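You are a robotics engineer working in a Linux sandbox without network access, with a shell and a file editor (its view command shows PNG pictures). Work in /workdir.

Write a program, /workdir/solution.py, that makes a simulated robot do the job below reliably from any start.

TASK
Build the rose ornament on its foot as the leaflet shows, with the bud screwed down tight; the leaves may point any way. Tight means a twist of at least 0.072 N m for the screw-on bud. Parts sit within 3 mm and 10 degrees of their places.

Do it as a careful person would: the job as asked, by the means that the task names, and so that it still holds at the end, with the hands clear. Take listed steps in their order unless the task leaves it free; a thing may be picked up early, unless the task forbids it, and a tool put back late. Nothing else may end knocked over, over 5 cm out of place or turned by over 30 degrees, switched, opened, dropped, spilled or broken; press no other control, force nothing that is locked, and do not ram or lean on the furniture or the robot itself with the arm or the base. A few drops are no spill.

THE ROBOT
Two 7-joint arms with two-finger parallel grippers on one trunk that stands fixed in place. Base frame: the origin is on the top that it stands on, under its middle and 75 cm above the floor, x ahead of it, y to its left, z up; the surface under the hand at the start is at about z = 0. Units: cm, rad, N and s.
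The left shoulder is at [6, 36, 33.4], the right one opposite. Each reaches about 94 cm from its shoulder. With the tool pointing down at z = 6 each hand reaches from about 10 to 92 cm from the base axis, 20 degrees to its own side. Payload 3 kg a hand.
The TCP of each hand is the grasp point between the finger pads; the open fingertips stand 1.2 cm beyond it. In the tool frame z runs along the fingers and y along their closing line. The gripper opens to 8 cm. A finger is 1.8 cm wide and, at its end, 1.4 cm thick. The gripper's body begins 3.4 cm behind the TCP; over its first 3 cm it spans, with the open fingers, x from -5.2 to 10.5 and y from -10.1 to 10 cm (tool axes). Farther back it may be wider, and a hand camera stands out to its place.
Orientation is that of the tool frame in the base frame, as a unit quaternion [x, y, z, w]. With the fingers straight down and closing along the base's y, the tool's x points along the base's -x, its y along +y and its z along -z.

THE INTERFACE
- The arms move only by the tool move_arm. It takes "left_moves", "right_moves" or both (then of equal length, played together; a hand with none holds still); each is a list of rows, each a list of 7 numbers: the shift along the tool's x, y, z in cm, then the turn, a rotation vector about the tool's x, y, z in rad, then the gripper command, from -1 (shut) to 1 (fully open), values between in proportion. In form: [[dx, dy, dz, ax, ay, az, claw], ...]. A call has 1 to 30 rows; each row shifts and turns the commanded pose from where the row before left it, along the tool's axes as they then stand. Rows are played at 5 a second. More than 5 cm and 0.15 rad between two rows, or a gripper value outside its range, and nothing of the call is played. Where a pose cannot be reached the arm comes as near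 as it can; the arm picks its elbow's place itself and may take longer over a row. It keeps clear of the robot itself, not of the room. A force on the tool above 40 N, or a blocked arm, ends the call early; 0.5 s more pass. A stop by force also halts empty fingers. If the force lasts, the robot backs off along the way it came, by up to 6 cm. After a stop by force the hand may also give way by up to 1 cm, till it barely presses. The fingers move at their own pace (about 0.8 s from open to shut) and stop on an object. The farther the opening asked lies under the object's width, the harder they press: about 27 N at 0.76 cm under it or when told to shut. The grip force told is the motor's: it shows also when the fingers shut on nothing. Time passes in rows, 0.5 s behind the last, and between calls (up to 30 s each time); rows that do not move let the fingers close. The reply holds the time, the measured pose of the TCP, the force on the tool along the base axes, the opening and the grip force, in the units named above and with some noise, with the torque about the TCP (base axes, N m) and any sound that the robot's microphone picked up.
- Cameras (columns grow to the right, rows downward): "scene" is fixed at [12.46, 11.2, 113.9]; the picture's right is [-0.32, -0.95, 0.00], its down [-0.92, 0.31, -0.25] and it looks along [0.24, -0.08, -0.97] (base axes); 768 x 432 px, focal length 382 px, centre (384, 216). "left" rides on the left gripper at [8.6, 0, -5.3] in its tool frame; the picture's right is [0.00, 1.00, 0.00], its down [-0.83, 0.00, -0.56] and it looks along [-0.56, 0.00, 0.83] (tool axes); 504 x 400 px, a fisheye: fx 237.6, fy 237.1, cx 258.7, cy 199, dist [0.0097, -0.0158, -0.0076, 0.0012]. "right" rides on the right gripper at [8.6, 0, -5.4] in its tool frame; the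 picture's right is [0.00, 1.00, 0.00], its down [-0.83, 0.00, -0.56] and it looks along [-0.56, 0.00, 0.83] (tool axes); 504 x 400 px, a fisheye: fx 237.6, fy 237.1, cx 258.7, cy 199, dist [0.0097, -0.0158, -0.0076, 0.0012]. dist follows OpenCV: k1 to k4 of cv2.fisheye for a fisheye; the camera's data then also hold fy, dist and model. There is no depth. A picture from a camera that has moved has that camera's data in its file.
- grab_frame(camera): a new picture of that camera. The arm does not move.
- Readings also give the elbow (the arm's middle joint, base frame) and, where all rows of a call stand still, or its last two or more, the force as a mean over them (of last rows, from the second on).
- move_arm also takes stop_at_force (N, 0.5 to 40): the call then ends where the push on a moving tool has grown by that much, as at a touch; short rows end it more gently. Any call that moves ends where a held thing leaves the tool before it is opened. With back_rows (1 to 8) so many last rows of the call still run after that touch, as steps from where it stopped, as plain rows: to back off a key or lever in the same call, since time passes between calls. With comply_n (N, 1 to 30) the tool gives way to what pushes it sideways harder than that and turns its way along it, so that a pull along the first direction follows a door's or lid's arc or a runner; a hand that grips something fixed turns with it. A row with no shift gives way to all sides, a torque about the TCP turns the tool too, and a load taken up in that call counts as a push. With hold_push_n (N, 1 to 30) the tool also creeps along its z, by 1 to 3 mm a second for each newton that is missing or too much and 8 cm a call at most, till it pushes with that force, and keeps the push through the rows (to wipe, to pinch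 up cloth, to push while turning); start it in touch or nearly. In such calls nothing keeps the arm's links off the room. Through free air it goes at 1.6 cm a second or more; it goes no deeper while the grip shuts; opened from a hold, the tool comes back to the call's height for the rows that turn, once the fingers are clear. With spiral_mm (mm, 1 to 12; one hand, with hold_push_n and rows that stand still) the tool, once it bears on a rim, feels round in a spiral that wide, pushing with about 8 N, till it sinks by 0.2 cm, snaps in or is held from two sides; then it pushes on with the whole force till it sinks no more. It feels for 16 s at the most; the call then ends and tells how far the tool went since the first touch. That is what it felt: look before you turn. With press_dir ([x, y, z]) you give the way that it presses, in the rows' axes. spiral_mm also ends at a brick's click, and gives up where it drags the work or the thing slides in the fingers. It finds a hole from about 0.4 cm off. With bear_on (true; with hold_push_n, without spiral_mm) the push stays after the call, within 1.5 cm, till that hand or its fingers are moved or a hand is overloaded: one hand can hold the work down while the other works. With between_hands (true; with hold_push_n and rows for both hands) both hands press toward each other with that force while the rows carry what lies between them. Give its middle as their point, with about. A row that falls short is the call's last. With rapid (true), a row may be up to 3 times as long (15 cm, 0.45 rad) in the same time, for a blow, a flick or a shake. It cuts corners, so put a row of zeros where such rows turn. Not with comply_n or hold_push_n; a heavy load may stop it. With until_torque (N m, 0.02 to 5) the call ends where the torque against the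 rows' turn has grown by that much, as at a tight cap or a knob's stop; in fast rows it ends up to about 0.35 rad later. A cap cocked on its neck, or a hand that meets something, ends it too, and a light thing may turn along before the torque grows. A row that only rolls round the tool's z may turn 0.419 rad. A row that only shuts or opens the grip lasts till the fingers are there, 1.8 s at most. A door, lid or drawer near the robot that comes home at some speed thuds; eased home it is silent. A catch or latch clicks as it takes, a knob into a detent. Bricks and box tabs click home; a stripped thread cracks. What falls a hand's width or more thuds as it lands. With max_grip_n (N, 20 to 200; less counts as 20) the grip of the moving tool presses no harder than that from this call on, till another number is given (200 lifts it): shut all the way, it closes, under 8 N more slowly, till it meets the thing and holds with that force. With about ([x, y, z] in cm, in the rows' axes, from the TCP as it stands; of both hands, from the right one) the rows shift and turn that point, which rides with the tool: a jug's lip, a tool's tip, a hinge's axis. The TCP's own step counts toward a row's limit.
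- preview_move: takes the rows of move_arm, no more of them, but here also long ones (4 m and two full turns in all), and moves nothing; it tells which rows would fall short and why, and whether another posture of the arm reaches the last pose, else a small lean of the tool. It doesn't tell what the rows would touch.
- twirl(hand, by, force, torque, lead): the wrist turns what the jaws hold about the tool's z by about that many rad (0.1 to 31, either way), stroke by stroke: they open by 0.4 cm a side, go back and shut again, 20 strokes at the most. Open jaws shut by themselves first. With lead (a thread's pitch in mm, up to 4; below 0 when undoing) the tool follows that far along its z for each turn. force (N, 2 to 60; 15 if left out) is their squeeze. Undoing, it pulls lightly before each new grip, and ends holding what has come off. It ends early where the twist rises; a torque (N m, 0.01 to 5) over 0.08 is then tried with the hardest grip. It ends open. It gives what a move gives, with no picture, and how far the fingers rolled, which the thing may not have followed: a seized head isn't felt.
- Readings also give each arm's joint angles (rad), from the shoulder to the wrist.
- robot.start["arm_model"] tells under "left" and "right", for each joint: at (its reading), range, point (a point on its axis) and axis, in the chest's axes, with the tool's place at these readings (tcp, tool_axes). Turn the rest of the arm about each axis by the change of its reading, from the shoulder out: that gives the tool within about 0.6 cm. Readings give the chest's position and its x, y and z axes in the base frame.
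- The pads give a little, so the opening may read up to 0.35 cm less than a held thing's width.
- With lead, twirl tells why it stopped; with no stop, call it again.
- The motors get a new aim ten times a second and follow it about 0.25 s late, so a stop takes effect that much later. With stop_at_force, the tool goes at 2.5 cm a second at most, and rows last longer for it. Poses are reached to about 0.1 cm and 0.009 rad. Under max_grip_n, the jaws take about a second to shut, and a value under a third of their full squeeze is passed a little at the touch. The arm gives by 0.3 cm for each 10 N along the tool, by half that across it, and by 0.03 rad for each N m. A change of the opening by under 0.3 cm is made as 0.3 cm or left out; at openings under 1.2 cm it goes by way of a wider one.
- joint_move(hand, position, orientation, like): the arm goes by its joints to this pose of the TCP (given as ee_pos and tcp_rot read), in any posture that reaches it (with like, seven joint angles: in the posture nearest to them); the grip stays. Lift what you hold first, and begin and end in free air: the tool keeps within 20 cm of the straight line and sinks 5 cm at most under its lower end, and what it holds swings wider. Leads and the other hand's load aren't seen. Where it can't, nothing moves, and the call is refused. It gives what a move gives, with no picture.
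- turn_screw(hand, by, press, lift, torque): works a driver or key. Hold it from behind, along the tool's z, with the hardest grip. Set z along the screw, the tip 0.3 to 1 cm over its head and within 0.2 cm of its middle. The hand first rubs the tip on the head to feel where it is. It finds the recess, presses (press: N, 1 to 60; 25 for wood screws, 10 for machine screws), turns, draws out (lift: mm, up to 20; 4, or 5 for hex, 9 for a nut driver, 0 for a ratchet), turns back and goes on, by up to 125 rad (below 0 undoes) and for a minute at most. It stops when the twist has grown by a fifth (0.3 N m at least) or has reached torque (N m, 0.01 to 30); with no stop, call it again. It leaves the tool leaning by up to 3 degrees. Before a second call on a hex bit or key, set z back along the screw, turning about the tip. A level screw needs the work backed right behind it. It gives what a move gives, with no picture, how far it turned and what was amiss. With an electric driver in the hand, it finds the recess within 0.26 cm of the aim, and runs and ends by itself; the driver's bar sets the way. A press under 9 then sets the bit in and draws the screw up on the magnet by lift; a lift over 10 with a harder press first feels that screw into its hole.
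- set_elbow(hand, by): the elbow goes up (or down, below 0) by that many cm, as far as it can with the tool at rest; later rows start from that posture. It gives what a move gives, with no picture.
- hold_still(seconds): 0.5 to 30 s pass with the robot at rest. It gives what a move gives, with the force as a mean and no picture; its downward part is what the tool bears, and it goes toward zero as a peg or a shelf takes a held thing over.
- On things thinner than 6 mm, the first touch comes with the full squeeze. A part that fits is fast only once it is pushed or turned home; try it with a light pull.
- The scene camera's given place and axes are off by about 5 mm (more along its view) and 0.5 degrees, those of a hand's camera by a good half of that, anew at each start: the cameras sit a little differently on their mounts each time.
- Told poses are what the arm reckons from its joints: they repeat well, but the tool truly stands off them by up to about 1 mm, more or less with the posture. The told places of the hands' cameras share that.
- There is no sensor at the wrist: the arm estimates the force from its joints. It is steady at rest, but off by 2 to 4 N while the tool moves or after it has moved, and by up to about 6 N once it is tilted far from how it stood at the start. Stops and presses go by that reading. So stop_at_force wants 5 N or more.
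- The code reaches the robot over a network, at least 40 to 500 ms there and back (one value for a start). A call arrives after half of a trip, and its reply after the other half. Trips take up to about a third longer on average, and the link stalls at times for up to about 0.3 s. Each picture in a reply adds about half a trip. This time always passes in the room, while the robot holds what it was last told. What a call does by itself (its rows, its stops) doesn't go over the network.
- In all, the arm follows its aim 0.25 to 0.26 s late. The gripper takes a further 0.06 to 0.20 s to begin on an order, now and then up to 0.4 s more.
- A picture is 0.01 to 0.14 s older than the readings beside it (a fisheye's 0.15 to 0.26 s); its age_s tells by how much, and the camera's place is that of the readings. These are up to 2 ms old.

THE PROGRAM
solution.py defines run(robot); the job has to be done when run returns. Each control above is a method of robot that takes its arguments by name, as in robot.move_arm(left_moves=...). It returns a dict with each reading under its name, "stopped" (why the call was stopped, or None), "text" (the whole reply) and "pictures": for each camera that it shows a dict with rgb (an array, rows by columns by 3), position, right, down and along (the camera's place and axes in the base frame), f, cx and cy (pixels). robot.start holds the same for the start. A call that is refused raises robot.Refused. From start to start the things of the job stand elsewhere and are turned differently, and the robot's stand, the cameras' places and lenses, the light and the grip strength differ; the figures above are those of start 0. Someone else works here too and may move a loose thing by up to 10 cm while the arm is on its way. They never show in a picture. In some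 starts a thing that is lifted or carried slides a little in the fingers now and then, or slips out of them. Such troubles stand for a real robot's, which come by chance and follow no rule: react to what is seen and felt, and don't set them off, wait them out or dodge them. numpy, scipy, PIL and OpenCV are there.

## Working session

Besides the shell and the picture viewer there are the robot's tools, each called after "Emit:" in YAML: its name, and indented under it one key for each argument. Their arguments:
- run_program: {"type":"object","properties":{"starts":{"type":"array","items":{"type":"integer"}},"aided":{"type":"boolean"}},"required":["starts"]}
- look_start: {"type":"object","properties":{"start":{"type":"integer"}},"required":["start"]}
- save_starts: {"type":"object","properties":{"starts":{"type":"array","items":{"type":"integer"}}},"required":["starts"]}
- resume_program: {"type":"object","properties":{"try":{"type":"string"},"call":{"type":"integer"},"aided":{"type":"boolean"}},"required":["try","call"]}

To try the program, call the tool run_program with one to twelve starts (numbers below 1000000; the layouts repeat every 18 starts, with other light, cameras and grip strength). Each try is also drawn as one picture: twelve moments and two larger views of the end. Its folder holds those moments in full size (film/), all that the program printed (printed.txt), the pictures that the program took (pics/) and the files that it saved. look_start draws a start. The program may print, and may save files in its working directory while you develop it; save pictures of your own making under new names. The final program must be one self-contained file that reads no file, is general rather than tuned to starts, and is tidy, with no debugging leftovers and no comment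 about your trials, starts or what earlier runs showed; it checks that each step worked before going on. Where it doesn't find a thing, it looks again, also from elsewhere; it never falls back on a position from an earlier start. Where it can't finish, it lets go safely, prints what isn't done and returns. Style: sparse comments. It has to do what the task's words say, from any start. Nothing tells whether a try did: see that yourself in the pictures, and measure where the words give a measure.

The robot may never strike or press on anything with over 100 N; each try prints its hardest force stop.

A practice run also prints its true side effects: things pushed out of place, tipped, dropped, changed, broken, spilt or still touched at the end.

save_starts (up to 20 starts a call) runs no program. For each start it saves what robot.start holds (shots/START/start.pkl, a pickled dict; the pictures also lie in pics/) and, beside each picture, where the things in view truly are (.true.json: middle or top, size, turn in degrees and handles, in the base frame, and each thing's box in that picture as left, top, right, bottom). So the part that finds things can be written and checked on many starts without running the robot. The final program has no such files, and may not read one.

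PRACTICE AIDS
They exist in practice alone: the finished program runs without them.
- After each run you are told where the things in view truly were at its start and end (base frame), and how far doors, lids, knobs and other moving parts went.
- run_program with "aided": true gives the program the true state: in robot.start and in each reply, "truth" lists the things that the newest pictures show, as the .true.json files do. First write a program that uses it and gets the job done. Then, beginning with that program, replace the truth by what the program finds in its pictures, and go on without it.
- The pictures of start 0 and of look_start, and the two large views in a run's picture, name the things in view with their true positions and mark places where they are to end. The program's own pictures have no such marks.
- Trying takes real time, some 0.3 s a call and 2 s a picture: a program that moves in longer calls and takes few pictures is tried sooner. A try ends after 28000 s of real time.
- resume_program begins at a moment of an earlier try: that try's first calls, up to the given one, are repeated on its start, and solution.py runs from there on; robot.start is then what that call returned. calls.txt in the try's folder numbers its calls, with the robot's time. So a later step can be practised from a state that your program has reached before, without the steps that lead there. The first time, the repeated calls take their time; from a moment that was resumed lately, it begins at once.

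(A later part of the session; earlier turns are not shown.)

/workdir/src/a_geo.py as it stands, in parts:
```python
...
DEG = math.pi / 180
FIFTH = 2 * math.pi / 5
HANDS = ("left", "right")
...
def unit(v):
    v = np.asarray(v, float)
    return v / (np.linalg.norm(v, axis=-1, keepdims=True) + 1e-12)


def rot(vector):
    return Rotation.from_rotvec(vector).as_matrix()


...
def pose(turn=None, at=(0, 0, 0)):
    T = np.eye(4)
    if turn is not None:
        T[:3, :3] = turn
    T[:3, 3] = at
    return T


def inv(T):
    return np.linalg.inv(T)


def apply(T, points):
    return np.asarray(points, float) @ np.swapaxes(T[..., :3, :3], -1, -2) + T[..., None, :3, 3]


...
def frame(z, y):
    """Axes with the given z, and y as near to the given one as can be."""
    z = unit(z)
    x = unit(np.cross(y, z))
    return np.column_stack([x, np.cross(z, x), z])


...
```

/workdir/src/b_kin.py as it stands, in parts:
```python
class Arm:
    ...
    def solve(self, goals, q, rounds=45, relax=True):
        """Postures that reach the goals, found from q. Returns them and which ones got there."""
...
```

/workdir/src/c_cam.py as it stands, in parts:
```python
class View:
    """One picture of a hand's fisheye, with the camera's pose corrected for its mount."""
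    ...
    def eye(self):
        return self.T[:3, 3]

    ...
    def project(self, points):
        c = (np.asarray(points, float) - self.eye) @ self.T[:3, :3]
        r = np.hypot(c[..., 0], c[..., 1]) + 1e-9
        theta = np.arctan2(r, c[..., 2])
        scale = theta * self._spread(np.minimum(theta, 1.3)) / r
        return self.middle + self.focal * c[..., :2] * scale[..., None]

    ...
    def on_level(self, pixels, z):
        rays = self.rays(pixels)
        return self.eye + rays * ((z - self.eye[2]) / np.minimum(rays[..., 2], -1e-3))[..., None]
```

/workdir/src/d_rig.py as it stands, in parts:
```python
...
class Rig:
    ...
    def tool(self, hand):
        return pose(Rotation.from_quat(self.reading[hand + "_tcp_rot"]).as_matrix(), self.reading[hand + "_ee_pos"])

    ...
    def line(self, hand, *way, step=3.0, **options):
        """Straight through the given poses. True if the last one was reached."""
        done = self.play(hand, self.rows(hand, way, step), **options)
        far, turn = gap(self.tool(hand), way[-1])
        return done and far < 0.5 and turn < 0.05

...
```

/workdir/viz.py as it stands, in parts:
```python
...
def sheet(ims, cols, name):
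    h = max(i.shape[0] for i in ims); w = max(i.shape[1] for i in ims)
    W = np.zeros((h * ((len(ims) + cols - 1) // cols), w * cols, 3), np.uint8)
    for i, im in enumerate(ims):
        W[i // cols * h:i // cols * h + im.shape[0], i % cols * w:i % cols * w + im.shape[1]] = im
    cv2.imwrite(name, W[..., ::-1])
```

```bash
cd /workdir; cat > data.py <<'E'
import pickle,glob,re
from lib import *
def load(run):
    S=pickle.load(open(run+'/store.pkl','rb'))
    for s in S: s['view']=View(s['pic'],s['tool'],s['opening'],np.eye(4))
    return S
RUNS=[r for r in ['runs/005_start0']+sorted(glob.glob('runs/006_*')) if glob.glob(r+'/store.pkl')]
E
cat src/a_geo.py src/b_kin.py src/c_cam.py src/d_rig.py > lib.py; python3 -c "
from data import *
from viz import sheet,project
ims=[];sv=[]
for r in RUNS[1:]:
    S=load(r)
    s=[s for s in S if s['tag']=='leaflet'][0]
    u=np.linspace(39,-3,560); v=np.linspace(29,1,370)
    P=np.array([57.2,0,0])+u[None,:,None]*Y+v[:,None,None]*unit([19.3,0,26.5])
    uv=s['view'].project(P).astype(np.float32)
    ims.append(cv2.remap(s['view'].rgb,uv[...,0],uv[...,1],cv2.INTER_CUBIC))
sheet(ims,3,'m0.png')
"; grep -h -E "views|trouble" runs/006*/log.txt | awk '{k=$0; sub(/ [0-9]+$/,"",k); a[k]=a[k]" "$NF} END{for(k in a) print k, a[k]}' | sort
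```

```text
  trouble the left arm can't go there: it found no way there; nothing moved  moved moved moved
  trouble the right arm can't go there: it found no way there; nothing moved  moved moved moved moved moved moved moved moved moved moved moved moved moved moved moved moved
large petal cup left views  20 50 12 48 29 6 49 45 20 10 47 64
leaf collar left views  10 22
leaf collar right views  21 101 24 8 34 36 10 16 14
long stem sleeve left views  8 60 8 12 10 68 66 46
long stem sleeve right views  37 9 16 27
medium petal cup right views  26 24 32 17 22 23 24 28 23 38 18
ornament foot left views  29 29 29 31 30 30 30 30
ornament foot right views  29 29 28
screw-on bud left views  19 3 6
screw-on bud right views  43 60 94 68 28 50 10 101
sepal star left views  29 18 17 16 79 20 12 16 8 33 13
short stem sleeve left views  1 10 28 16
short stem sleeve right views  10 14 59 96 51 70 58
small petal cup left views  94 94 65 85 95 76 82 29 89 97 40
```

View /workdir/m0.png

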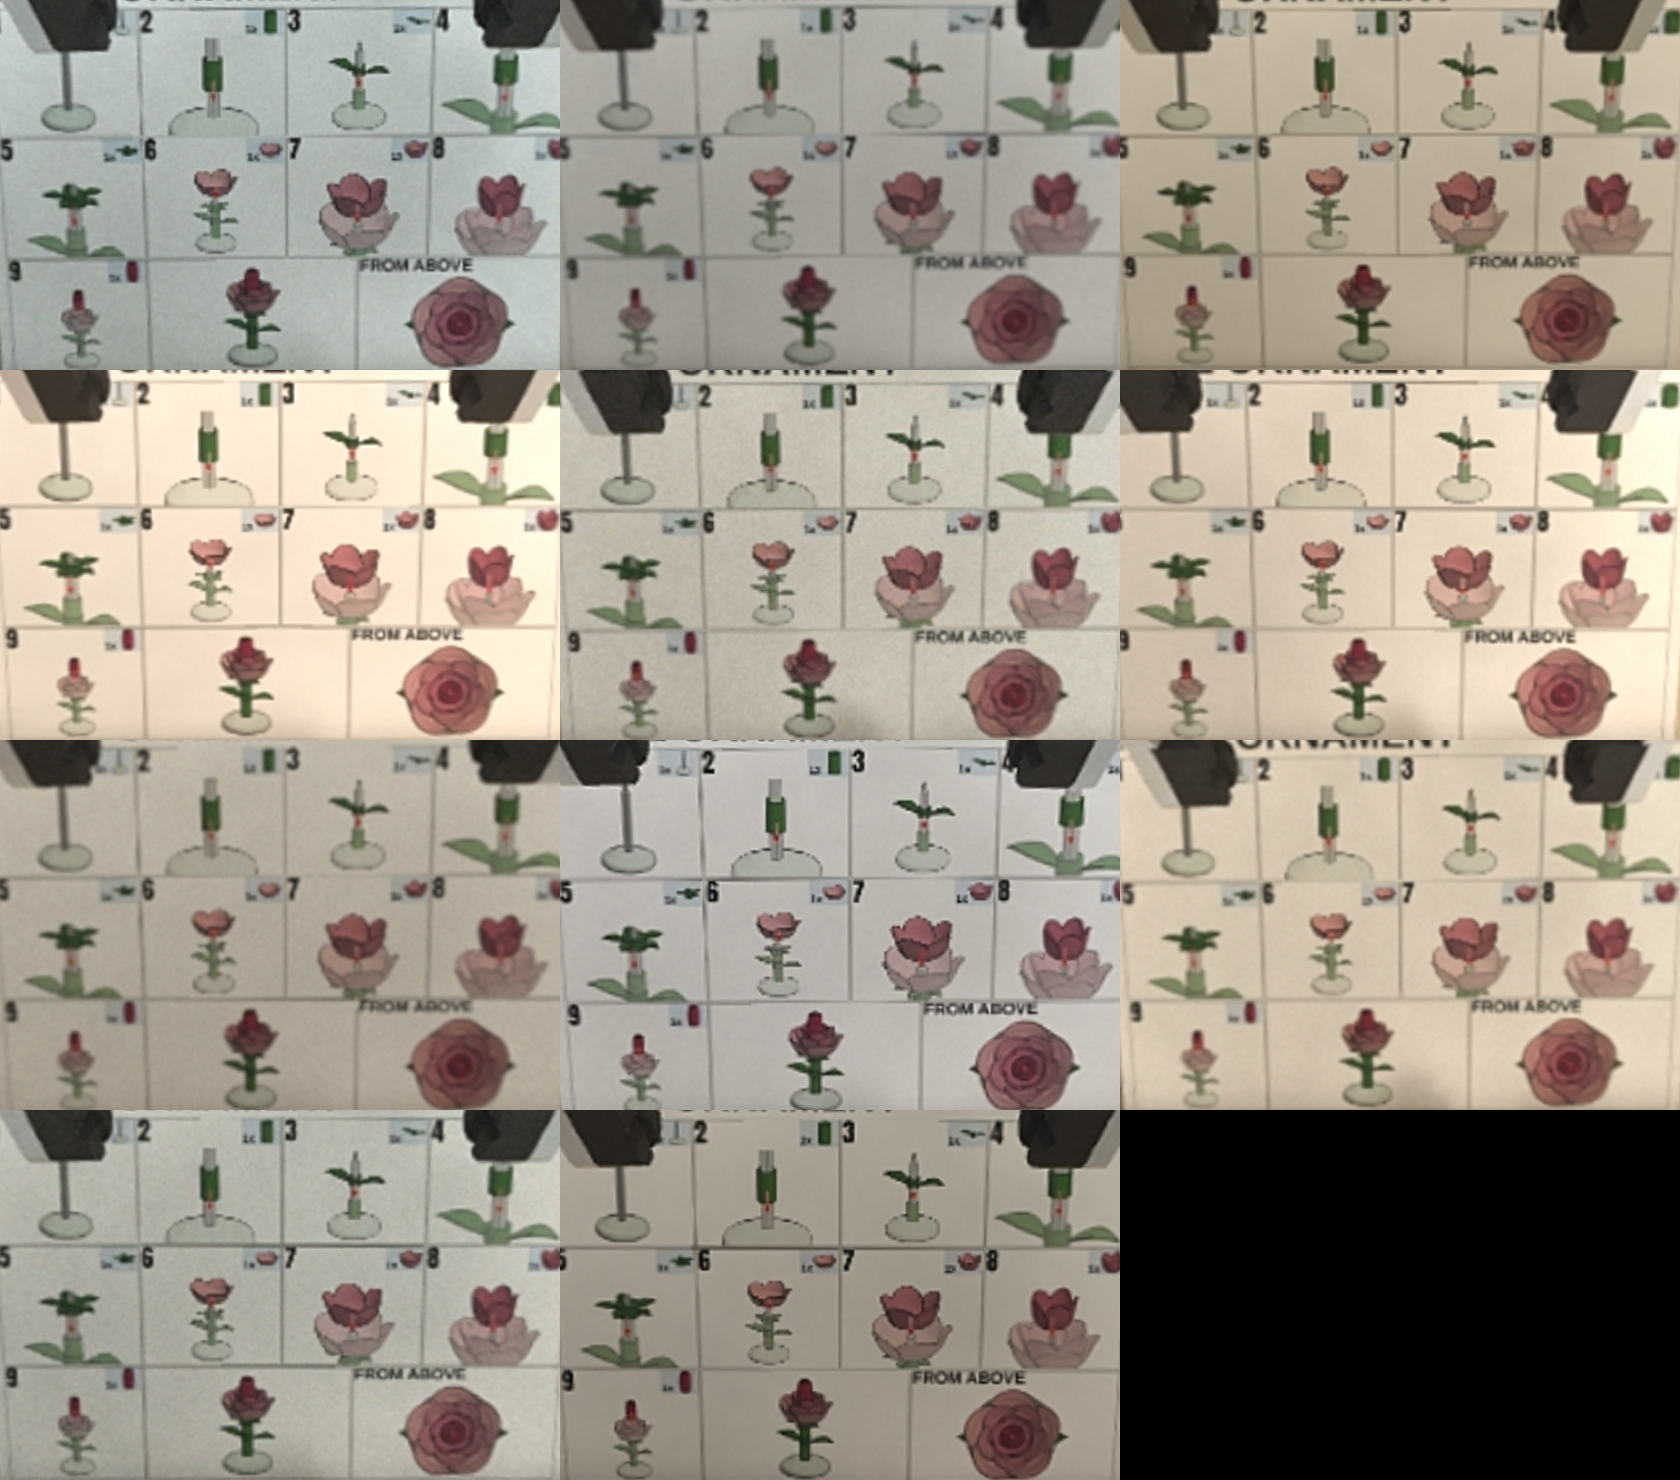

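```bash
cd /workdir; python3 -c "
from data import *
from viz import sheet
ims=[]
for r in (RUNS[1],RUNS[4]):
    S=load(r)
    ims+=[s['view'].rgb[::-1,::-1] for s in S if s['tag']=='survey']
sheet(ims,4,'m0.png')
def chroma(rgb):
    L=np.log(rgb.astype(np.float32)+4); return np.stack([L[...,0]-L[...,1],L[...,2]-L[...,1]],-1)
for r in RUNS:
    S=load(r)
    out=[]
    for h in HANDS:
        ss=[s for s in S if s['hand']==h and s['tag']!='leaflet']
        body=np.array([np.median(chroma(s['view'].rgb[365:390,180:340]).reshape(-1,2),0) for s in ss])
        tab=np.array([np.median(chroma(s['view'].rgb[30:230,100:420]).reshape(-1,2),0) for s in ss if s['tag']=='survey'])
        out.append(f'{h[0]} body {body.mean(0).round(2)} sd {body.std(0).round(3)} tab-body {(tab.mean(0)-body.mean(0)).round(2)}')
    print(r[-7:],*out)
"
```

```text
_start0 l body [ 0.   -0.04] sd [0.022 0.04 ] tab-body [ 0.06 -0.15] r body [ 0.02 -0.08] sd [0.024 0.042] tab-body [ 0.05 -0.15]
start19 l body [-0.04 -0.02] sd [0.021 0.037] tab-body [ 0.04 -0.12] r body [-0.05 -0.02] sd [0.02  0.039] tab-body [ 0.04 -0.11]
start20 l body [ 0.02 -0.05] sd [0.027 0.047] tab-body [ 0.04 -0.1 ] r body [ 0.03 -0.07] sd [0.023 0.045] tab-body [ 0.05 -0.13]
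start21 l body [ 0.08 -0.14] sd [0.023 0.049] tab-body [ 0.04 -0.1 ] r body [ 0.04 -0.09] sd [0.019 0.04 ] tab-body [ 0.05 -0.12]
start22 l body [ 0.09 -0.1 ] sd [0.027 0.045] tab-body [ 0.04 -0.11] r body [ 0.09 -0.11] sd [0.02  0.044] tab-body [ 0.04 -0.11]
start23 l body [ 0.03 -0.07] sd [0.028 0.044] tab-body [ 0.05 -0.12] r body [ 0.06 -0.09] sd [0.021 0.034] tab-body [ 0.07 -0.14]
start24 l body [ 0.06 -0.09] sd [0.031 0.049] tab-body [ 0.06 -0.15] r body [ 0.08 -0.12] sd [0.028 0.053] tab-body [ 0.04 -0.11]
start26 l body [ 0.07 -0.12] sd [0.02  0.041] tab-body [ 0.03 -0.08] r body [ 0.05 -0.11] sd [0.016 0.035] tab-body [ 0.04 -0.11]
start27 l body [ 0.02 -0.03] sd [0.024 0.041] tab-body [ 0.04 -0.12] r body [ 0.02 -0.02] sd [0.024 0.043] tab-body [ 0.05 -0.13]
start28 l body [ 0.05 -0.08] sd [0.027 0.038] tab-body [ 0.07 -0.17] r body [ 0.07 -0.13] sd [0.038 0.056] tab-body [ 0.05 -0.13]
start29 l body [ 0.02 -0.07] sd [0.032 0.051] tab-body [ 0.04 -0.12] r body [ 0.   -0.08] sd [0.019 0.034] tab-body [ 0.02 -0.07]
start30 l body [ 0.04 -0.07] sd [0.021 0.04 ] tab-body [ 0.05 -0.14] r body [ 0.07 -0.08] sd [0.022 0.045] tab-body [ 0.06 -0.14]
```

View /workdir/m0.png

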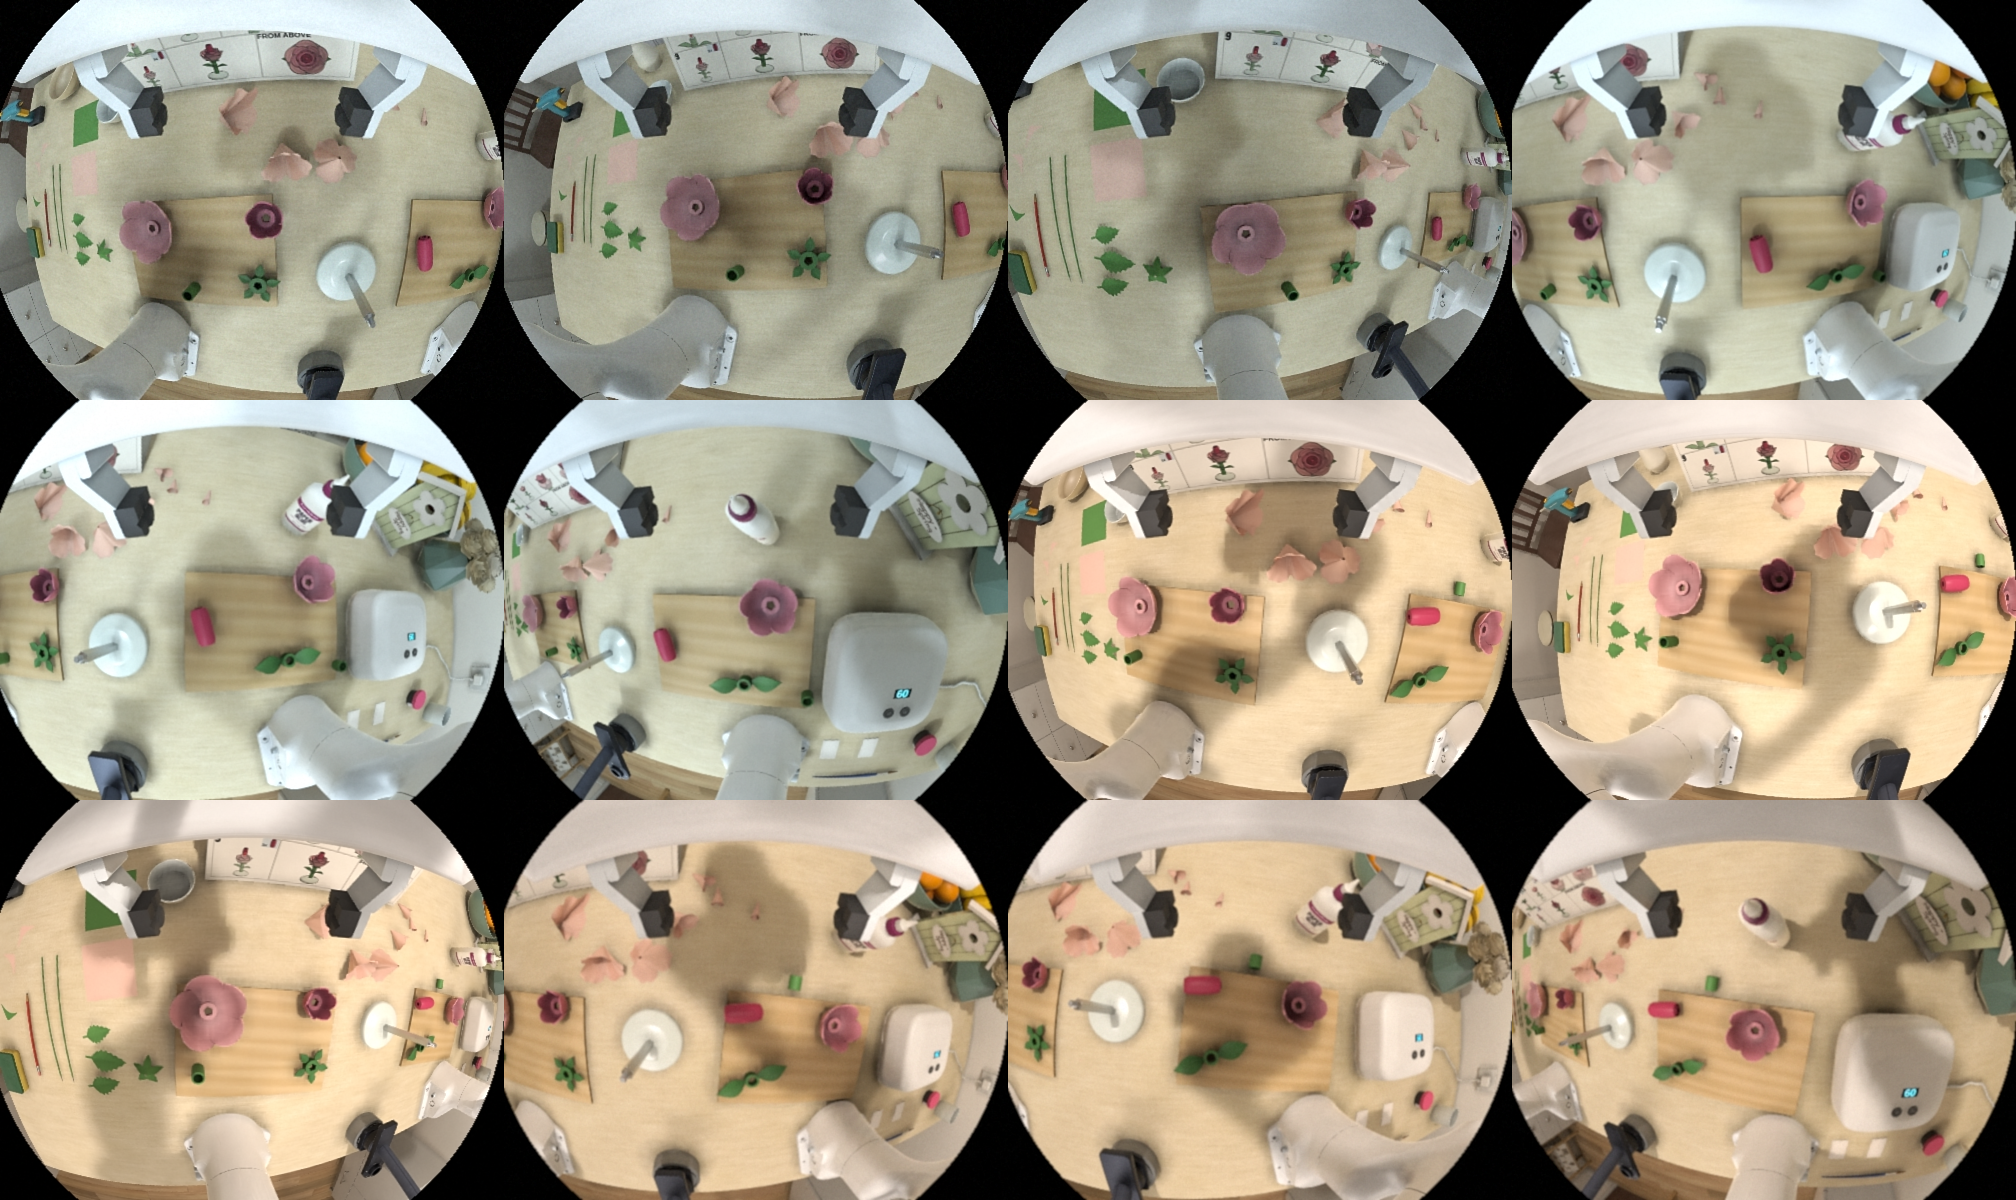

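```bash
cd /workdir; cat > t_col.py <<'E'
from data import *
from viz import sheet
def chroma(rgb):
    L=np.log(cv2.GaussianBlur(rgb.astype(np.float32),(0,0),0.8)+3); return np.stack([L[...,0]-L[...,1],L[...,2]-L[...,1]],-1)
def mode(c):
    m=np.median(c,0)
    for r in (0.15,0.08,0.05,0.04,0.04,0.04): m=c[np.linalg.norm(c-m,axis=1)<r].mean(0)
    return m
N=900
im=np.zeros((N,N,3),np.uint8)+40
rng=np.random.default_rng(0)
pts=[]
for r in RUNS:
    S=load(r)
    for h in HANDS:
        ss=[s for s in S if s['hand']==h and s['tag']!='leaflet']
        m=mode(np.concatenate([chroma(s['view'].rgb)[30:330,60:440].reshape(-1,2)[::7] for s in ss if s['tag']=='survey']))
        each=np.array([mode(chroma(s['view'].rgb)[30:330,60:440].reshape(-1,2)[::7]) for s in ss if s['tag']=='survey'])
        print(m.round(2),np.abs(each-m).max().round(3),end='; ')
        for s in ss:
            v=s['view']; c=chroma(v.rgb)[:250]-m
            yy,xx=np.mgrid[:250,:504]; P=v.on_level(np.stack([xx,yy],-1),1)
            ok=(P[...,0]>14)&(P[...,0]<55)&(abs(P[...,1])<48)&(v.rgb[:250].max(-1)>25)
            g=cv2.morphologyEx(v.rgb[:250].astype(np.float32).mean(-1),cv2.MORPH_GRADIENT,np.ones((3,3)))
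            ok&=g<12
            idx=np.flatnonzero(ok); idx=rng.choice(idx,min(len(idx),2500))
            pts.append(np.c_[c.reshape(-1,2)[idx],v.rgb[:250].reshape(-1,3)[idx]])
pts=np.concatenate(pts); rng.shuffle(pts)
u=((pts[:,0]+1.0)*N/2.4).astype(int).clip(0,N-1); w=((1.3-pts[:,1])*N/2.4).astype(int).clip(0,N-1)
im[w,u]=pts[:,2:]
for t in np.arange(-1,1.41,0.2):
    a=int((t+1)*N/2.4); b=int((1.3-t)*N/2.4)
    cv2.line(im,(a,0),(a,N),(70,70,70)); cv2.line(im,(0,b),(N,b),(70,70,70))
    cv2.putText(im,'%.1f'%t,(a,N-5),0,0.4,(255,255,255)); cv2.putText(im,'%.1f'%t,(0,b),0,0.4,(255,255,255))
sheet([im],1,'m0.png')
E
python3 t_col.py
```

```text
[ 0.07 -0.19] 0.011; [ 0.07 -0.24] 0.011; [ 0.   -0.14] 0.001; [-0.   -0.13] 0.002; [ 0.06 -0.16] 0.001; [ 0.09 -0.21] 0.002; [ 0.11 -0.25] 0.001; [ 0.09 -0.21] 0.002; [ 0.13 -0.22] 0.005; [ 0.14 -0.23] 0.002; [ 0.09 -0.2 ] 0.001; [ 0.13 -0.24] 0.001; [ 0.13 -0.25] 0.001; [ 0.12 -0.25] 0.004; [ 0.1  -0.21] 0.001; [ 0.09 -0.22] 0.002; [ 0.06 -0.15] 0.001; [ 0.08 -0.16] 0.001; [ 0.13 -0.27] 0.001; [ 0.13 -0.28] 0.003; [ 0.06 -0.2 ] 0.001; [ 0.02 -0.16] 0.002; [ 0.1  -0.21] 0.001; [ 0.13 -0.23] 0.003; 
```

View /workdir/m0.png

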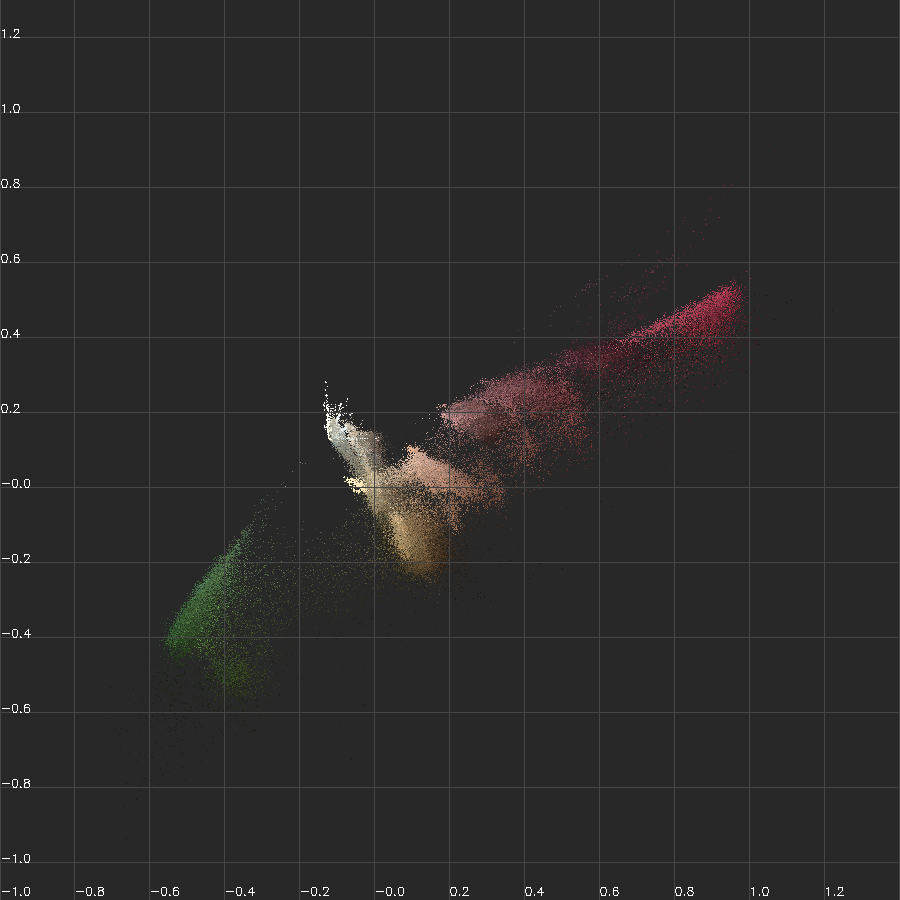

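```bash
cd /workdir/src; cat > c_cam.py <<'E'


def tints(rgb):
    logs = np.log(cv2.GaussianBlur(rgb.astype(np.float32), (0, 0), 0.7) + 3)
    return np.stack([logs[..., 0] - logs[..., 1], logs[..., 2] - logs[..., 1]], -1)


def commonest(values):
    centre = np.median(values, 0)
    for reach in (0.15, 0.08, 0.05, 0.04, 0.04, 0.04):
        apart = np.linalg.norm(values - centre, axis=1)
        centre = values[apart <= max(reach, apart.min())].mean(0)
    return centre


def ramp(values, low, high):
    return np.clip((values - low) / (high - low), 0, 1).astype(np.float32)


def sample(image, pixels):
    pixels = np.asarray(pixels, np.float32)
    flat = pixels.reshape(-1, 2)
    padded = np.zeros((-(-len(flat) // 1024) * 1024 or 1024, 2), np.float32)
    padded[:len(flat)] = flat
    out = cv2.remap(image, padded.reshape(-1, 1024, 2), None, cv2.INTER_LINEAR, borderMode=cv2.BORDER_REPLICATE)
    return out.reshape((-1,) + image.shape[2:])[:len(flat)].reshape(pixels.shape[:-1] + image.shape[2:])


# A finger as boxes: half its width, then from and to outward of the pad's face, then from and to along the tool.
FINGER = np.array([[0.9, 0.0, 1.45, -0.8, 1.2], [1.0, 0.6, 2.2, -1.8, -0.6], [1.05, 1.2, 2.65, -3.5, -1.6],
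                   [1.05, 0.0, 2.65, -4.5, -3.0]])


def finger_boxes(opening):
    boxes = []
    for half, inner, outer, back, front in FINGER:
        boxes.append([[-half, opening / 2 + inner, back], [half, opening / 2 + outer, front]])
        boxes.append([[-half, -opening / 2 - outer, back], [half, -opening / 2 - inner, front]])
    return np.array(boxes)


class View:
    """One picture of a hand's fisheye, with the camera's pose corrected for its mount."""

    def __init__(self, picture, tool, opening, mount, table_tint):
        self.rgb = np.asarray(picture["rgb"])
        self.told = pose(frame(picture["along"], picture["down"]), picture["position"])
        self.T = self.told @ mount
        self.tool, self.opening, self.table_tint = tool, opening, table_tint
        self.focal = np.array([picture["f"], picture["fy"]])
        self.middle = np.array([picture["cx"], picture["cy"]])
        self.dist = np.array(picture["dist"])
        self.size = np.array(self.rgb.shape[1::-1])
        self.smooth = cv2.GaussianBlur(self.rgb.astype(np.float32), (0, 0), 0.6)
        self._masks = {}

    @property
    def eye(self):
        return self.T[:3, 3]

    def _spread(self, theta):
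        k, t = self.dist, theta * theta
        return 1 + t * (k[0] + t * (k[1] + t * (k[2] + t * k[3])))

    def project(self, points):
        c = (np.asarray(points, float) - self.eye) @ self.T[:3, :3]
        r = np.hypot(c[..., 0], c[..., 1]) + 1e-9
        theta = np.arctan2(r, c[..., 2])
        scale = theta * self._spread(np.minimum(theta, 1.3)) / r
        return self.middle + self.focal * c[..., :2] * scale[..., None]

    def rays(self, pixels):
        d = (np.asarray(pixels, float) - self.middle) / self.focal
        r = np.linalg.norm(d, axis=-1) + 1e-9
        theta = r
        for _ in range(4):
            theta = r / self._spread(theta)
        local = np.concatenate([d * (np.sin(theta) / r)[..., None], np.cos(theta)[..., None]], -1)
        return local @ self.T[:3, :3].T

    def on_level(self, pixels, z):
        rays = self.rays(pixels)
        return self.eye + rays * ((z - self.eye[2]) / np.minimum(rays[..., 2], -1e-3))[..., None]

    def framed(self, pixels):
        inside = ((pixels > 3) & (pixels < self.size - 4)).all(-1)
        return inside & (np.linalg.norm(pixels - self.middle, axis=-1) < 0.99 * self.focal[0])

    def sees(self, points, margin=0.12):
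        """Which points are in the picture and not behind the camera's own hand."""
        back = inv(self.tool)
        eye, local = apply(back, [self.eye])[0], apply(back, points)
        boxes = np.concatenate([finger_boxes(self.opening), [[[-3.2, -10.3, -12], [2.2, 10.3, -3.6]]]])
        way = local - eye
        way[np.abs(way) < 1e-9] = 1e-9
        a = (boxes[:, 0] - margin - eye) / way[:, None]
        b = (boxes[:, 1] + margin - eye) / way[:, None]
        enter, leave = np.minimum(a, b).max(-1), np.maximum(a, b).min(-1)
        return self.framed(self.project(points)) & ~((enter < leave) & (enter < 1) & (leave > 0)).any(1)

    def mask(self, colour):
        """How much each pixel has the named colour, judged against the table's own."""
        if not self._masks:
            red, blue = np.moveaxis(tints(self.rgb) - self.table_tint, -1, 0)
            purple, pale = 0.8 * red + 0.6 * blue, 0.8 * blue - 0.6 * red
            lit = ramp(self.smooth.max(-1), 10, 22)
            plain = ramp(-np.abs(purple), -0.13, -0.08)
            pink = ramp(blue + 0.33 * red, 0.12, 0.21) * ramp(red, 0.06, 0.16) * lit
            self._masks = {"green": ramp(-purple, 0.13, 0.29) * lit,
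                           "pink": pink,
                           "crimson": pink * ramp(purple, 0.3, 0.6),
                           "white": plain * ramp(pale, 0.05, 0.13) * ramp(self.smooth.max(-1), 50, 70),
                           "wood": plain * ramp(-pale, -0.07, -0.03) * lit}
        return self._masks[colour]
E
cat > e_shape.py <<'E'


def lathe(profile, sides=20, bore=None):
    """A surface of revolution from (radius, z) points; those within bore become a pentagon's flats."""
    angle = np.linspace(0, 2 * math.pi, sides + 1)
    rings = []
    for r, z in profile:
        if bore is not None and r <= bore:
            side = np.floor(angle / FIFTH + 1e-9)
            share = (angle / FIFTH - side)[:, None]
            a, b = (np.column_stack([np.cos(k * FIFTH), np.sin(k * FIFTH)]) for k in (side, side + 1))
            ring = r / math.cos(FIFTH / 2) * (a + share * (b - a))
        else:
            ring = r * np.column_stack([np.cos(angle), np.sin(angle)])
        rings.append(np.column_stack([ring, np.full(sides + 1, z)]))
    return np.array(rings)


def tube(outer, inner, height, keyed=False):
    return lathe([(inner, 0), (outer, 0), (outer, height), (inner, height), (inner, 0)], 20, inner if keyed else None)


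def leaf(reach, widths, heights, sag, thickness):
    """A leaf along x, as a flat tube round its midrib."""
    across = np.array([0, 0.6, 1, 1, 0.6, 0, -0.6, -1, -1, -0.6, 0])
    lower = np.array([0, 0, 0, 1, 1, 1, 1, 1, 0, 0, 0])
    x = np.linspace(*reach, len(widths))[:, None]
    y = np.array(widths)[:, None] * across
    z = np.polyval(np.polyfit(np.linspace(*reach, len(heights)), heights, len(heights) - 1), x)
    return np.stack(np.broadcast_arrays(x, y, z - sag * y * y - thickness * lower), -1)[:, ::-1]


def wall(curve, t):
    """Points (radius, z) and outward normals on a cup's wall, a cubic Bezier curve."""
    c, t = np.reshape(curve, (4, 2)), np.asarray(t, float)[..., None]
    point = (1 - t) ** 3 * c[0] + 3 * t * (1 - t) ** 2 * c[1] + 3 * t * t * (1 - t) * c[2] + t ** 3 * c[3]
    along = unit((1 - t) ** 2 * (c[1] - c[0]) + 2 * t * (1 - t) * (c[2] - c[1]) + t * t * (c[3] - c[2]))
    return point, along[..., ::-1] * [1, -1]


def petal(curve, outline, cupping, spiral, thickness):
    """A petal along x: up its outer face and down its inner one."""
    v = np.array([-1, -0.88, -0.66, -0.35, 0, 0.35, 0.66, 0.88, 1])
    top = np.array([*outline[::-1], 1, *outline])
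    t = np.array([0, 0.25, 0.45, 0.65, 0.83, 1, 1, 0.83, 0.65, 0.45, 0.25, 0])[:, None] * top
    point, normal = wall(curve, t)
    point = point + normal * (thickness * np.repeat([0.5, -0.5], 6))[:, None, None]
    radius = point[..., 0] + t * (spiral * v - cupping * v * v)
    angle = v * (FIFTH / 2 + 0.02)
    return np.stack([radius * np.cos(angle), radius * np.sin(angle), point[..., 1]], -1)


def round_about(patch, count, start=0.0):
    return [patch @ rot((start + 2 * math.pi * k / count) * Z).T for k in range(count)]


class Shape:
    """A triangle mesh made of grids of points, with the edges that a camera can see on it."""

    def __init__(self, patches, colour, fold=0):
        self.patches, self.colour, self.fold = patches, colour, fold
        points, faces = [], []
        for patch in patches:
            flat = patch.reshape(-1, 3)
            same = np.array([min(near) for near in cKDTree(flat).query_ball_point(flat, 1e-6)])
            index = (same + sum(map(len, points))).reshape(patch.shape[:2])
            a, b, c, d = index[:-1, :-1], index[:-1, 1:], index[1:, 1:], index[1:, :-1]
            faces += [np.stack(corners, -1).reshape(-1, 3) for corners in ((a, b, c), (a, c, d))]
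            points.append(flat)
        self.points, faces = np.concatenate(points), np.concatenate(faces)
        corner = self.points[faces]
        normals = np.cross(corner[:, 1] - corner[:, 0], corner[:, 2] - corner[:, 0])
        area = np.linalg.norm(normals, axis=1) / 2
        self.faces, self.normals, area = faces[area > 1e-7], unit(normals[area > 1e-7]), area[area > 1e-7]
        sides = {}
        for i, face in enumerate(self.faces.tolist()):
            for k in range(3):
                sides.setdefault(tuple(sorted((face[k], face[k - 1]))), []).append(i)
        ends = np.array([edge for edge, both in sides.items() if len(both) == 2])
        pairs = np.array([both for both in sides.values() if len(both) == 2])
        bend = np.einsum("ij,ij->i", self.normals[pairs[:, 0]], self.normals[pairs[:, 1]])
        ends, pairs, bend = (a[bend < 0.99999] for a in (ends, pairs, bend))
        length = np.linalg.norm(self.points[ends[:, 0]] - self.points[ends[:, 1]], axis=1)
        cuts = np.maximum(1, np.round(length / 0.3)).astype(int)
        which = np.repeat(np.arange(len(ends)), cuts)
        self.ends, self.pairs, self.sharp = ends[which], pairs[which], bend[which] < 0.2
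        self.share = np.concatenate([(np.arange(n) + 0.5) / n for n in cuts])[:, None]
        self.length = (length / cuts)[which]
        self.marks = self.marks_on(self.points)
        self.along = unit(self.points[self.ends[:, 1]] - self.points[self.ends[:, 0]])
        self.middle = np.array([0, 0, (self.points[:, 2].min() + self.points[:, 2].max()) / 2])
        self.radius = np.linalg.norm(self.points - self.middle, axis=1).max()
        rng = np.random.default_rng(0)
        picked = rng.choice(len(area), int(40 * area.sum()), p=area / area.sum())
        cloud = np.einsum("nk,nkj->nj", rng.dirichlet([1, 1, 1], len(picked)), self.points[self.faces[picked]])
        cloud = np.concatenate([self.marks[self.sharp], cloud])
        self.cloud = cloud[np.sort(np.unique(np.round(cloud / 0.3), axis=0, return_index=True)[1])]

    def marks_on(self, points):
        return points[self.ends[:, 0]] * (1 - self.share) + points[self.ends[:, 1]] * self.share

    def depth(self, eye, rays):
        """How far each ray from the eye goes till it meets the shape."""
        corner = self.points[self.faces] - eye
        height = np.einsum("ij,ij->i", corner[:, 0], self.normals)
        front = height < 0
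        corner, rays = corner[front].astype(np.float32), rays.astype(np.float32)
        hit = np.ones((len(rays), len(corner)), bool)
        for k in range(3):
            hit &= rays @ np.cross(corner[:, k], corner[:, k - 1] - corner[:, k]).T >= 0
        ray, face = np.nonzero(hit)
        out = np.full(len(rays), np.inf)
        slope = np.einsum("ij,ij->i", rays[ray], self.normals[front][face])
        np.minimum.at(out, ray, height[front][face] / np.minimum(slope, -1e-9))
        return out

    def edges(self, view, T, inner=False, hiding=()):
        """The marks that lie on a visible edge, their pixels and normals, and which are on the outline."""
        eye = apply(inv(T), [view.eye])[0]
        facing = np.einsum("nkj,nj->nk", self.normals[self.pairs], eye - self.marks) > 0
        rim = facing[:, 0] != facing[:, 1]
        index = np.flatnonzero(rim | (self.sharp & facing[:, 0]) if inner else rim)
        points = apply(T, self.marks[index])
        seen = view.sees(points)
        index, points = index[seen], points[seen]
        pixels = view.project(points)
        tangent = (view.project(points + 0.01 * self.along[index] @ T[:3, :3].T) - pixels) / 0.01
        normal = unit(tangent[:, ::-1] * [1, -1])
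        faces = self.faces[self.pairs[index, facing[index, 1].astype(int)]]
        toward = view.project(apply(T, self.points[faces].mean(1))) - pixels
        normal *= -np.sign(np.einsum("ij,ij->i", normal, toward))[:, None]
        rays = view.rays(pixels + 0.6 * normal)
        far = np.linalg.norm(points - view.eye, axis=1)
        behind = self.depth(eye, rays @ T[:3, :3]) - far
        outline = np.isinf(behind)
        keep = outline | (behind > np.where(rim[index], 0.4, -0.15)) if inner else outline.copy()
        for shape, U in hiding:
            beyond = shape.depth(apply(inv(U), [view.eye])[0], rays @ U[:3, :3]) - far
            keep &= beyond > -0.15
            outline &= np.isinf(beyond) | (shape.colour != self.colour)
        weight = np.minimum(1, np.linalg.norm(tangent, axis=1) * self.length[index] / 4)
        keep &= (weight > 0.03) & (outline | inner)
        return index[keep], pixels[keep], normal[keep], outline[keep], weight[keep]
E
cat > f_fit.py <<'E'


def find_edges(view, colour, pixels, normals, outline, reach):
    """Where along each normal the picture has the edge, and how sure that is."""
    step = 0.5 if reach < 6 else 1.0
    pad = int(2 / step)
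    offsets = np.arange(-int(reach / step) - pad, int(reach / step) + pad + 1) * step
    places = pixels[:, None] + offsets[:, None] * normals[:, None]
    side = normals[:, None, ::-1] * [0.8, -0.8]
    profile = sum(sample(view.smooth, places + k * side) for k in (-1, 0, 1)) / 3
    slope = np.linalg.norm(profile[:, 2:] - profile[:, :-2], axis=-1)[:, pad - 1:len(offsets) - pad - 1] / (2 * step)
    level = np.linalg.norm(profile, axis=-1)[:, pad:-pad] + 60
    strength = slope / (slope + 0.04 * level)
    if colour is not None:
        inside = sample(view.mask(colour), places)
        change = np.clip(inside[:, :-2 * pad] - inside[:, 2 * pad:], 0, 1)
        strength *= np.where(outline[:, None], change, 0.7)
    offsets = offsets[pad:-pad]
    peak = np.zeros(slope.shape, bool)
    peak[:, 1:-1] = (slope[:, 1:-1] >= slope[:, :-2]) & (slope[:, 1:-1] > slope[:, 2:])
    best = (strength * peak * np.exp(-(offsets / reach) ** 2)).argmax(1).clip(1, len(offsets) - 2)
    rows = np.arange(len(best))
    a, b, c = (slope[rows, best + k] for k in (-1, 0, 1))
    shift = np.clip(0.5 * (a - c) / np.minimum(a - 2 * b + c, -1e-6), -1, 1)
    return offsets[best] + step * shift, ramp((strength * peak)[rows, best], 0.08, 0.45)


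def nudged(T, about, by):
    """T shifted by by[:3] and turned by by[3:] about a point of the body."""
    centre = apply(T, [about])[0]
    turn = rot(by[3:])
    return pose(turn @ T[:3, :3], centre + by[:3] + turn @ (T[:3, 3] - centre))


def fit(shape, T, views, reaches=(8, 5, 3, 2, 2), inner=False, spread=(2, 2, 2, 1, 1, 1), hiding=()):
    """Moves the shape until its edges lie on those in the views. Returns the pose and the share that matched."""
    moved, stiffness, score = np.zeros(6), np.diag(1 / np.square(spread)), 0.0
    for reach in reaches:
        slopes, errors, weights, counted = [], [], [], []
        centre = apply(T, [shape.middle])[0]
        for view in views:
            index, pixels, normals, outline, weight = shape.edges(view, T, inner and reach <= 3, hiding)
            if len(index) < 4:
                continue
            offset, sure = find_edges(view, shape.colour, pixels, normals, outline, reach)
            points = apply(T, shape.marks[index])
            d = np.stack([np.einsum("ij,ij->i", view.project(points + 0.01 * e) - pixels, normals) / 0.01
                          for e in (X, Y, Z)], 1)
            slopes.append(np.concatenate([d, np.cross(points - centre, d)], 1))
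            errors.append(offset)
            weights.append(weight * sure)
            counted.append(weight * outline)
        if not slopes:
            return T, 0.0
        J, e, w, n = (np.concatenate(a) for a in (slopes, errors, weights, counted))
        by = np.zeros(6)
        for scale in (0.6, 0.3, 0.2):
            W = J.T * (w / (1 + ((e - J @ by) / max(0.5, scale * reach)) ** 2))
            by = np.linalg.solve(W @ J + stiffness, W @ e - stiffness @ moved)
        moved += by
        T = nudged(T, shape.middle, by)
        good = (w > 0) * np.exp(-((e - J @ by) / 1.3) ** 2)
        score = float(n @ good / (n.sum() + 2))
    return T, score
E
cd /workdir; cat > mk.sh <<'E'
cat src/a_geo.py src/b_kin.py src/c_cam.py src/d_rig.py src/e_shape.py src/f_fit.py > lib.py
E
sh mk.sh
cat > data.py <<'E'
import pickle,glob,re,os
from lib import *
def load(run,mounts=None):
    S=pickle.load(open(run+'/store.pkl','rb'))
    tint={h:commonest(np.concatenate([tints(s['pic']['rgb'])[30:330:3,60:440:3].reshape(-1,2) for s in S if s['hand']==h and s['tag']=='survey'])) for h in HANDS}
    for s in S:
        s['view']=View(s['pic'],s['tool'],s['opening'],np.eye(4) if mounts is None else mounts[s['hand']],tint[s['hand']])
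        s['true']={t['name']:t for t in s['truth'] or []}
    return S
RUNS=[r for r in ['runs/005_start0']+sorted(glob.glob('runs/006_*')) if glob.glob(r+'/store.pkl')]
def overlay(view,items,centre=None,half=None,n=320,inner=True):
    if centre is None:
        sh,T=items[0]; centre=apply(T,[sh.middle])[0]; half=sh.radius*1.15+0.5
    c=view.project(centre); h=half/np.linalg.norm(centre-view.eye)*view.focal[0]*1.05
    k=n/(2*h); M=np.array([[-k,0,n/2+k*c[0]],[0,-k,n/2+k*c[1]]])
    im=cv2.warpAffine(view.rgb,M,(n,n),flags=cv2.INTER_CUBIC)
    for sh,T in items:
        idx,px,nr,out,w=sh.edges(view,T,inner,[i for i in items if i[0] is not sh])
        for p,o in zip(px@M[:,:2].T+M[:,2],out):
            cv2.circle(im,(int(p[0]*16),int(p[1]*16)),14,(255,255,0) if o else (0,255,255),-1,cv2.LINE_AA,4)
    return im
E
cat > shapes0.py <<'E'
from lib import *
def cup(p,phase):
    R,h,a=p[0:3]; curve=[1.1,p[3],p[4],p[5],p[6],p[7],p[8],p[9]]
    return [tube(R,a,h,True)]+round_about(petal(curve,p[10:14],p[14],p[15],p[16]),5,phase+p[17])
BUILD={
 'long stem sleeve':(lambda p:[tube(*p)],'green',0,[1.125,0.8,4.0]),
 'short stem sleeve':(lambda p:[tube(*p)],'green',0,[1.125,0.8,2.5]),
 'leaf collar':(lambda p:[tube(*p[:3])]+round_about(leaf((1.0,p[3]),[*p[4:11],0.02],p[11:15],p[15],p[16]),2),'green',2,[1.2,0.8,2.0,6.8,.45,1.15,1.55,1.6,1.4,1.0,.55,.7,1.4,1.4,.8,0.1,0.2]),
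 'sepal star':(lambda p:[tube(*p[:3],True)]+round_about(leaf((1.25,p[3]),[*p[4:9],0.02],p[9:12],p[12],p[13]),5,FIFTH/2+p[14]),'green',5,[1.4,0.6,1.6,4.0,.3,.7,.8,.68,.38,.9,1.0,.6,0.1,0.2,0]),
 'large petal cup':(lambda p:cup(p,0),'pink',5,[1.3,1.3,.6,.2,3.0,.3,5.0,2.0,5.9,4.5,.97,.9,.8,.7,0,0,.2,0]),
 'medium petal cup':(lambda p:cup(p,FIFTH/2),'pink',5,[1.3,1.3,.6,.2,2.5,.3,3.8,2.0,4.4,4.3,.97,.9,.8,.7,0,0,.2,0]),
 'small petal cup':(lambda p:cup(p,0),'pink',5,[1.3,1.3,.6,.2,2.0,.4,2.7,2.0,2.9,4.0,.97,.9,.8,.7,0,0,.2,0]),
 'screw-on bud':(lambda p:[lathe([(0,p[9]),(p[10],p[9]),(p[10],0),(p[0],0),(p[1],.5),(p[2],1.2),(p[3],2.2),(p[4],3.4),(p[5],4.6),(p[6],p[7]),(0.75,p[7]),(0.75,p[8]),(0,p[8])])],'crimson',0,[1.15,1.42,1.57,1.6,1.55,1.42,1.15,5.9,6.2,1.0,0.35]),
 'ornament foot':(lambda p:[lathe([(0,0),(p[0],0),(p[1],p[2]),(p[3],p[4]),(p[5],p[6]),(p[7],p[8]),(0,p[9])],40)],'white',0,[5.5,5.6,.5,5.45,1.1,4.8,1.6,2.5,2.0,2.1]),
}
def make(name,p=None):
    f,c,fold,p0=BUILD[name]
    return Shape(f(np.array(p0 if p is None else p,float)),c,fold)
E
cat > t_fit0.py <<'E'
from data import *
from shapes0 import *
from viz import sheet
import time
S=load(RUNS[0]); ims=[]
for name in BUILD:
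    sh=make(name)
    ss=[s for s in S if s['tag']==name] or [s for s in S if name in s['true']][:2]
    t=ss[0]['true'][name]; vs=[s['view'] for s in ss]
    t0=time.time(); best=None
    c=np.array(t['centre'],float)
    if name=='ornament foot': c[2]=1
    for yaw in (np.arange(0,72,18) if sh.fold==5 else np.arange(0,360,45) if t['tilt']>45 else [t['yaw']]):
        R=rot(yaw*DEG*Z)@rot((90*DEG if t['tilt']>45 else 0)*Y)
        T,sc=fit(sh,pose(R,c-R@sh.middle),vs,(12,8,5,3,2,2),True)
        if best is None or sc>best[1]: best=(T,sc)
    T,sc=best
    print(name,len(sh.faces),len(sh.marks),len(sh.cloud),round(sc,2),apply(T,[sh.middle])[0].round(2),t['centre'],T[:3,2].round(2),round(math.atan2(T[1,0],T[0,0])/DEG),t['yaw'],round(time.time()-t0,2))
    ims+=[overlay(v,[(sh,T)]) for v in vs[:2]]
sheet(ims,6,'m0.png')
E
python3 t_fit0.py
```

```text
long stem sleeve 160 600 633 0.66 [20.19 24.53  2.38] [20.0, 24.7, 2.9] [ 0.01 -0.    1.  ] -87 -90.0 0.07
short stem sleeve 160 400 404 0.68 [ 31.01 -22.7    2.06] [31.1, -22.7, 2.2] [0.01 0.   1.  ] -144 -177.0 0.06
leaf collar 440 1356 951 0.31 [ 35.34 -14.58   2.79] [35.8, -14.5, 1.9] [-0.08  0.04  1.  ] 8 8.0 0.07
sepal star 660 1335 677 0.56 [22.14 13.96  2.11] [22.1, 13.6, 1.7] [-0.    0.01  1.  ] 6 -12.0 0.13
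large petal cup 1040 4630 3157 0.32 [35.48 38.88  3.1 ] [35.8, 38.7, 3.2] [-0.04  0.    1.  ] 36 -127.0 0.2
medium petal cup 1040 3740 2170 0.67 [ 35.72 -36.68   3.34] [35.7, -36.6, 3.1] [-0.02  0.01  1.  ] 52 -112.0 0.16
small petal cup 1040 2925 1342 0.48 [33.23 17.03  2.73] [33.4, 17.1, 2.9] [ 0.1  -0.06  0.99] 37 -123.0 0.17
screw-on bud 440 740 788 0.55 [ 21.54 -14.95   2.67] [21.5, -15.1, 2.5] [ 0.11  0.99 -0.01] -7 1.0 0.17
ornament foot 400 1440 2689 0.72 [21.49 -2.11  0.48] [21.7, -1.9, 8.7] [-0.01 -0.11  0.99] 71 71.0 0.02
```

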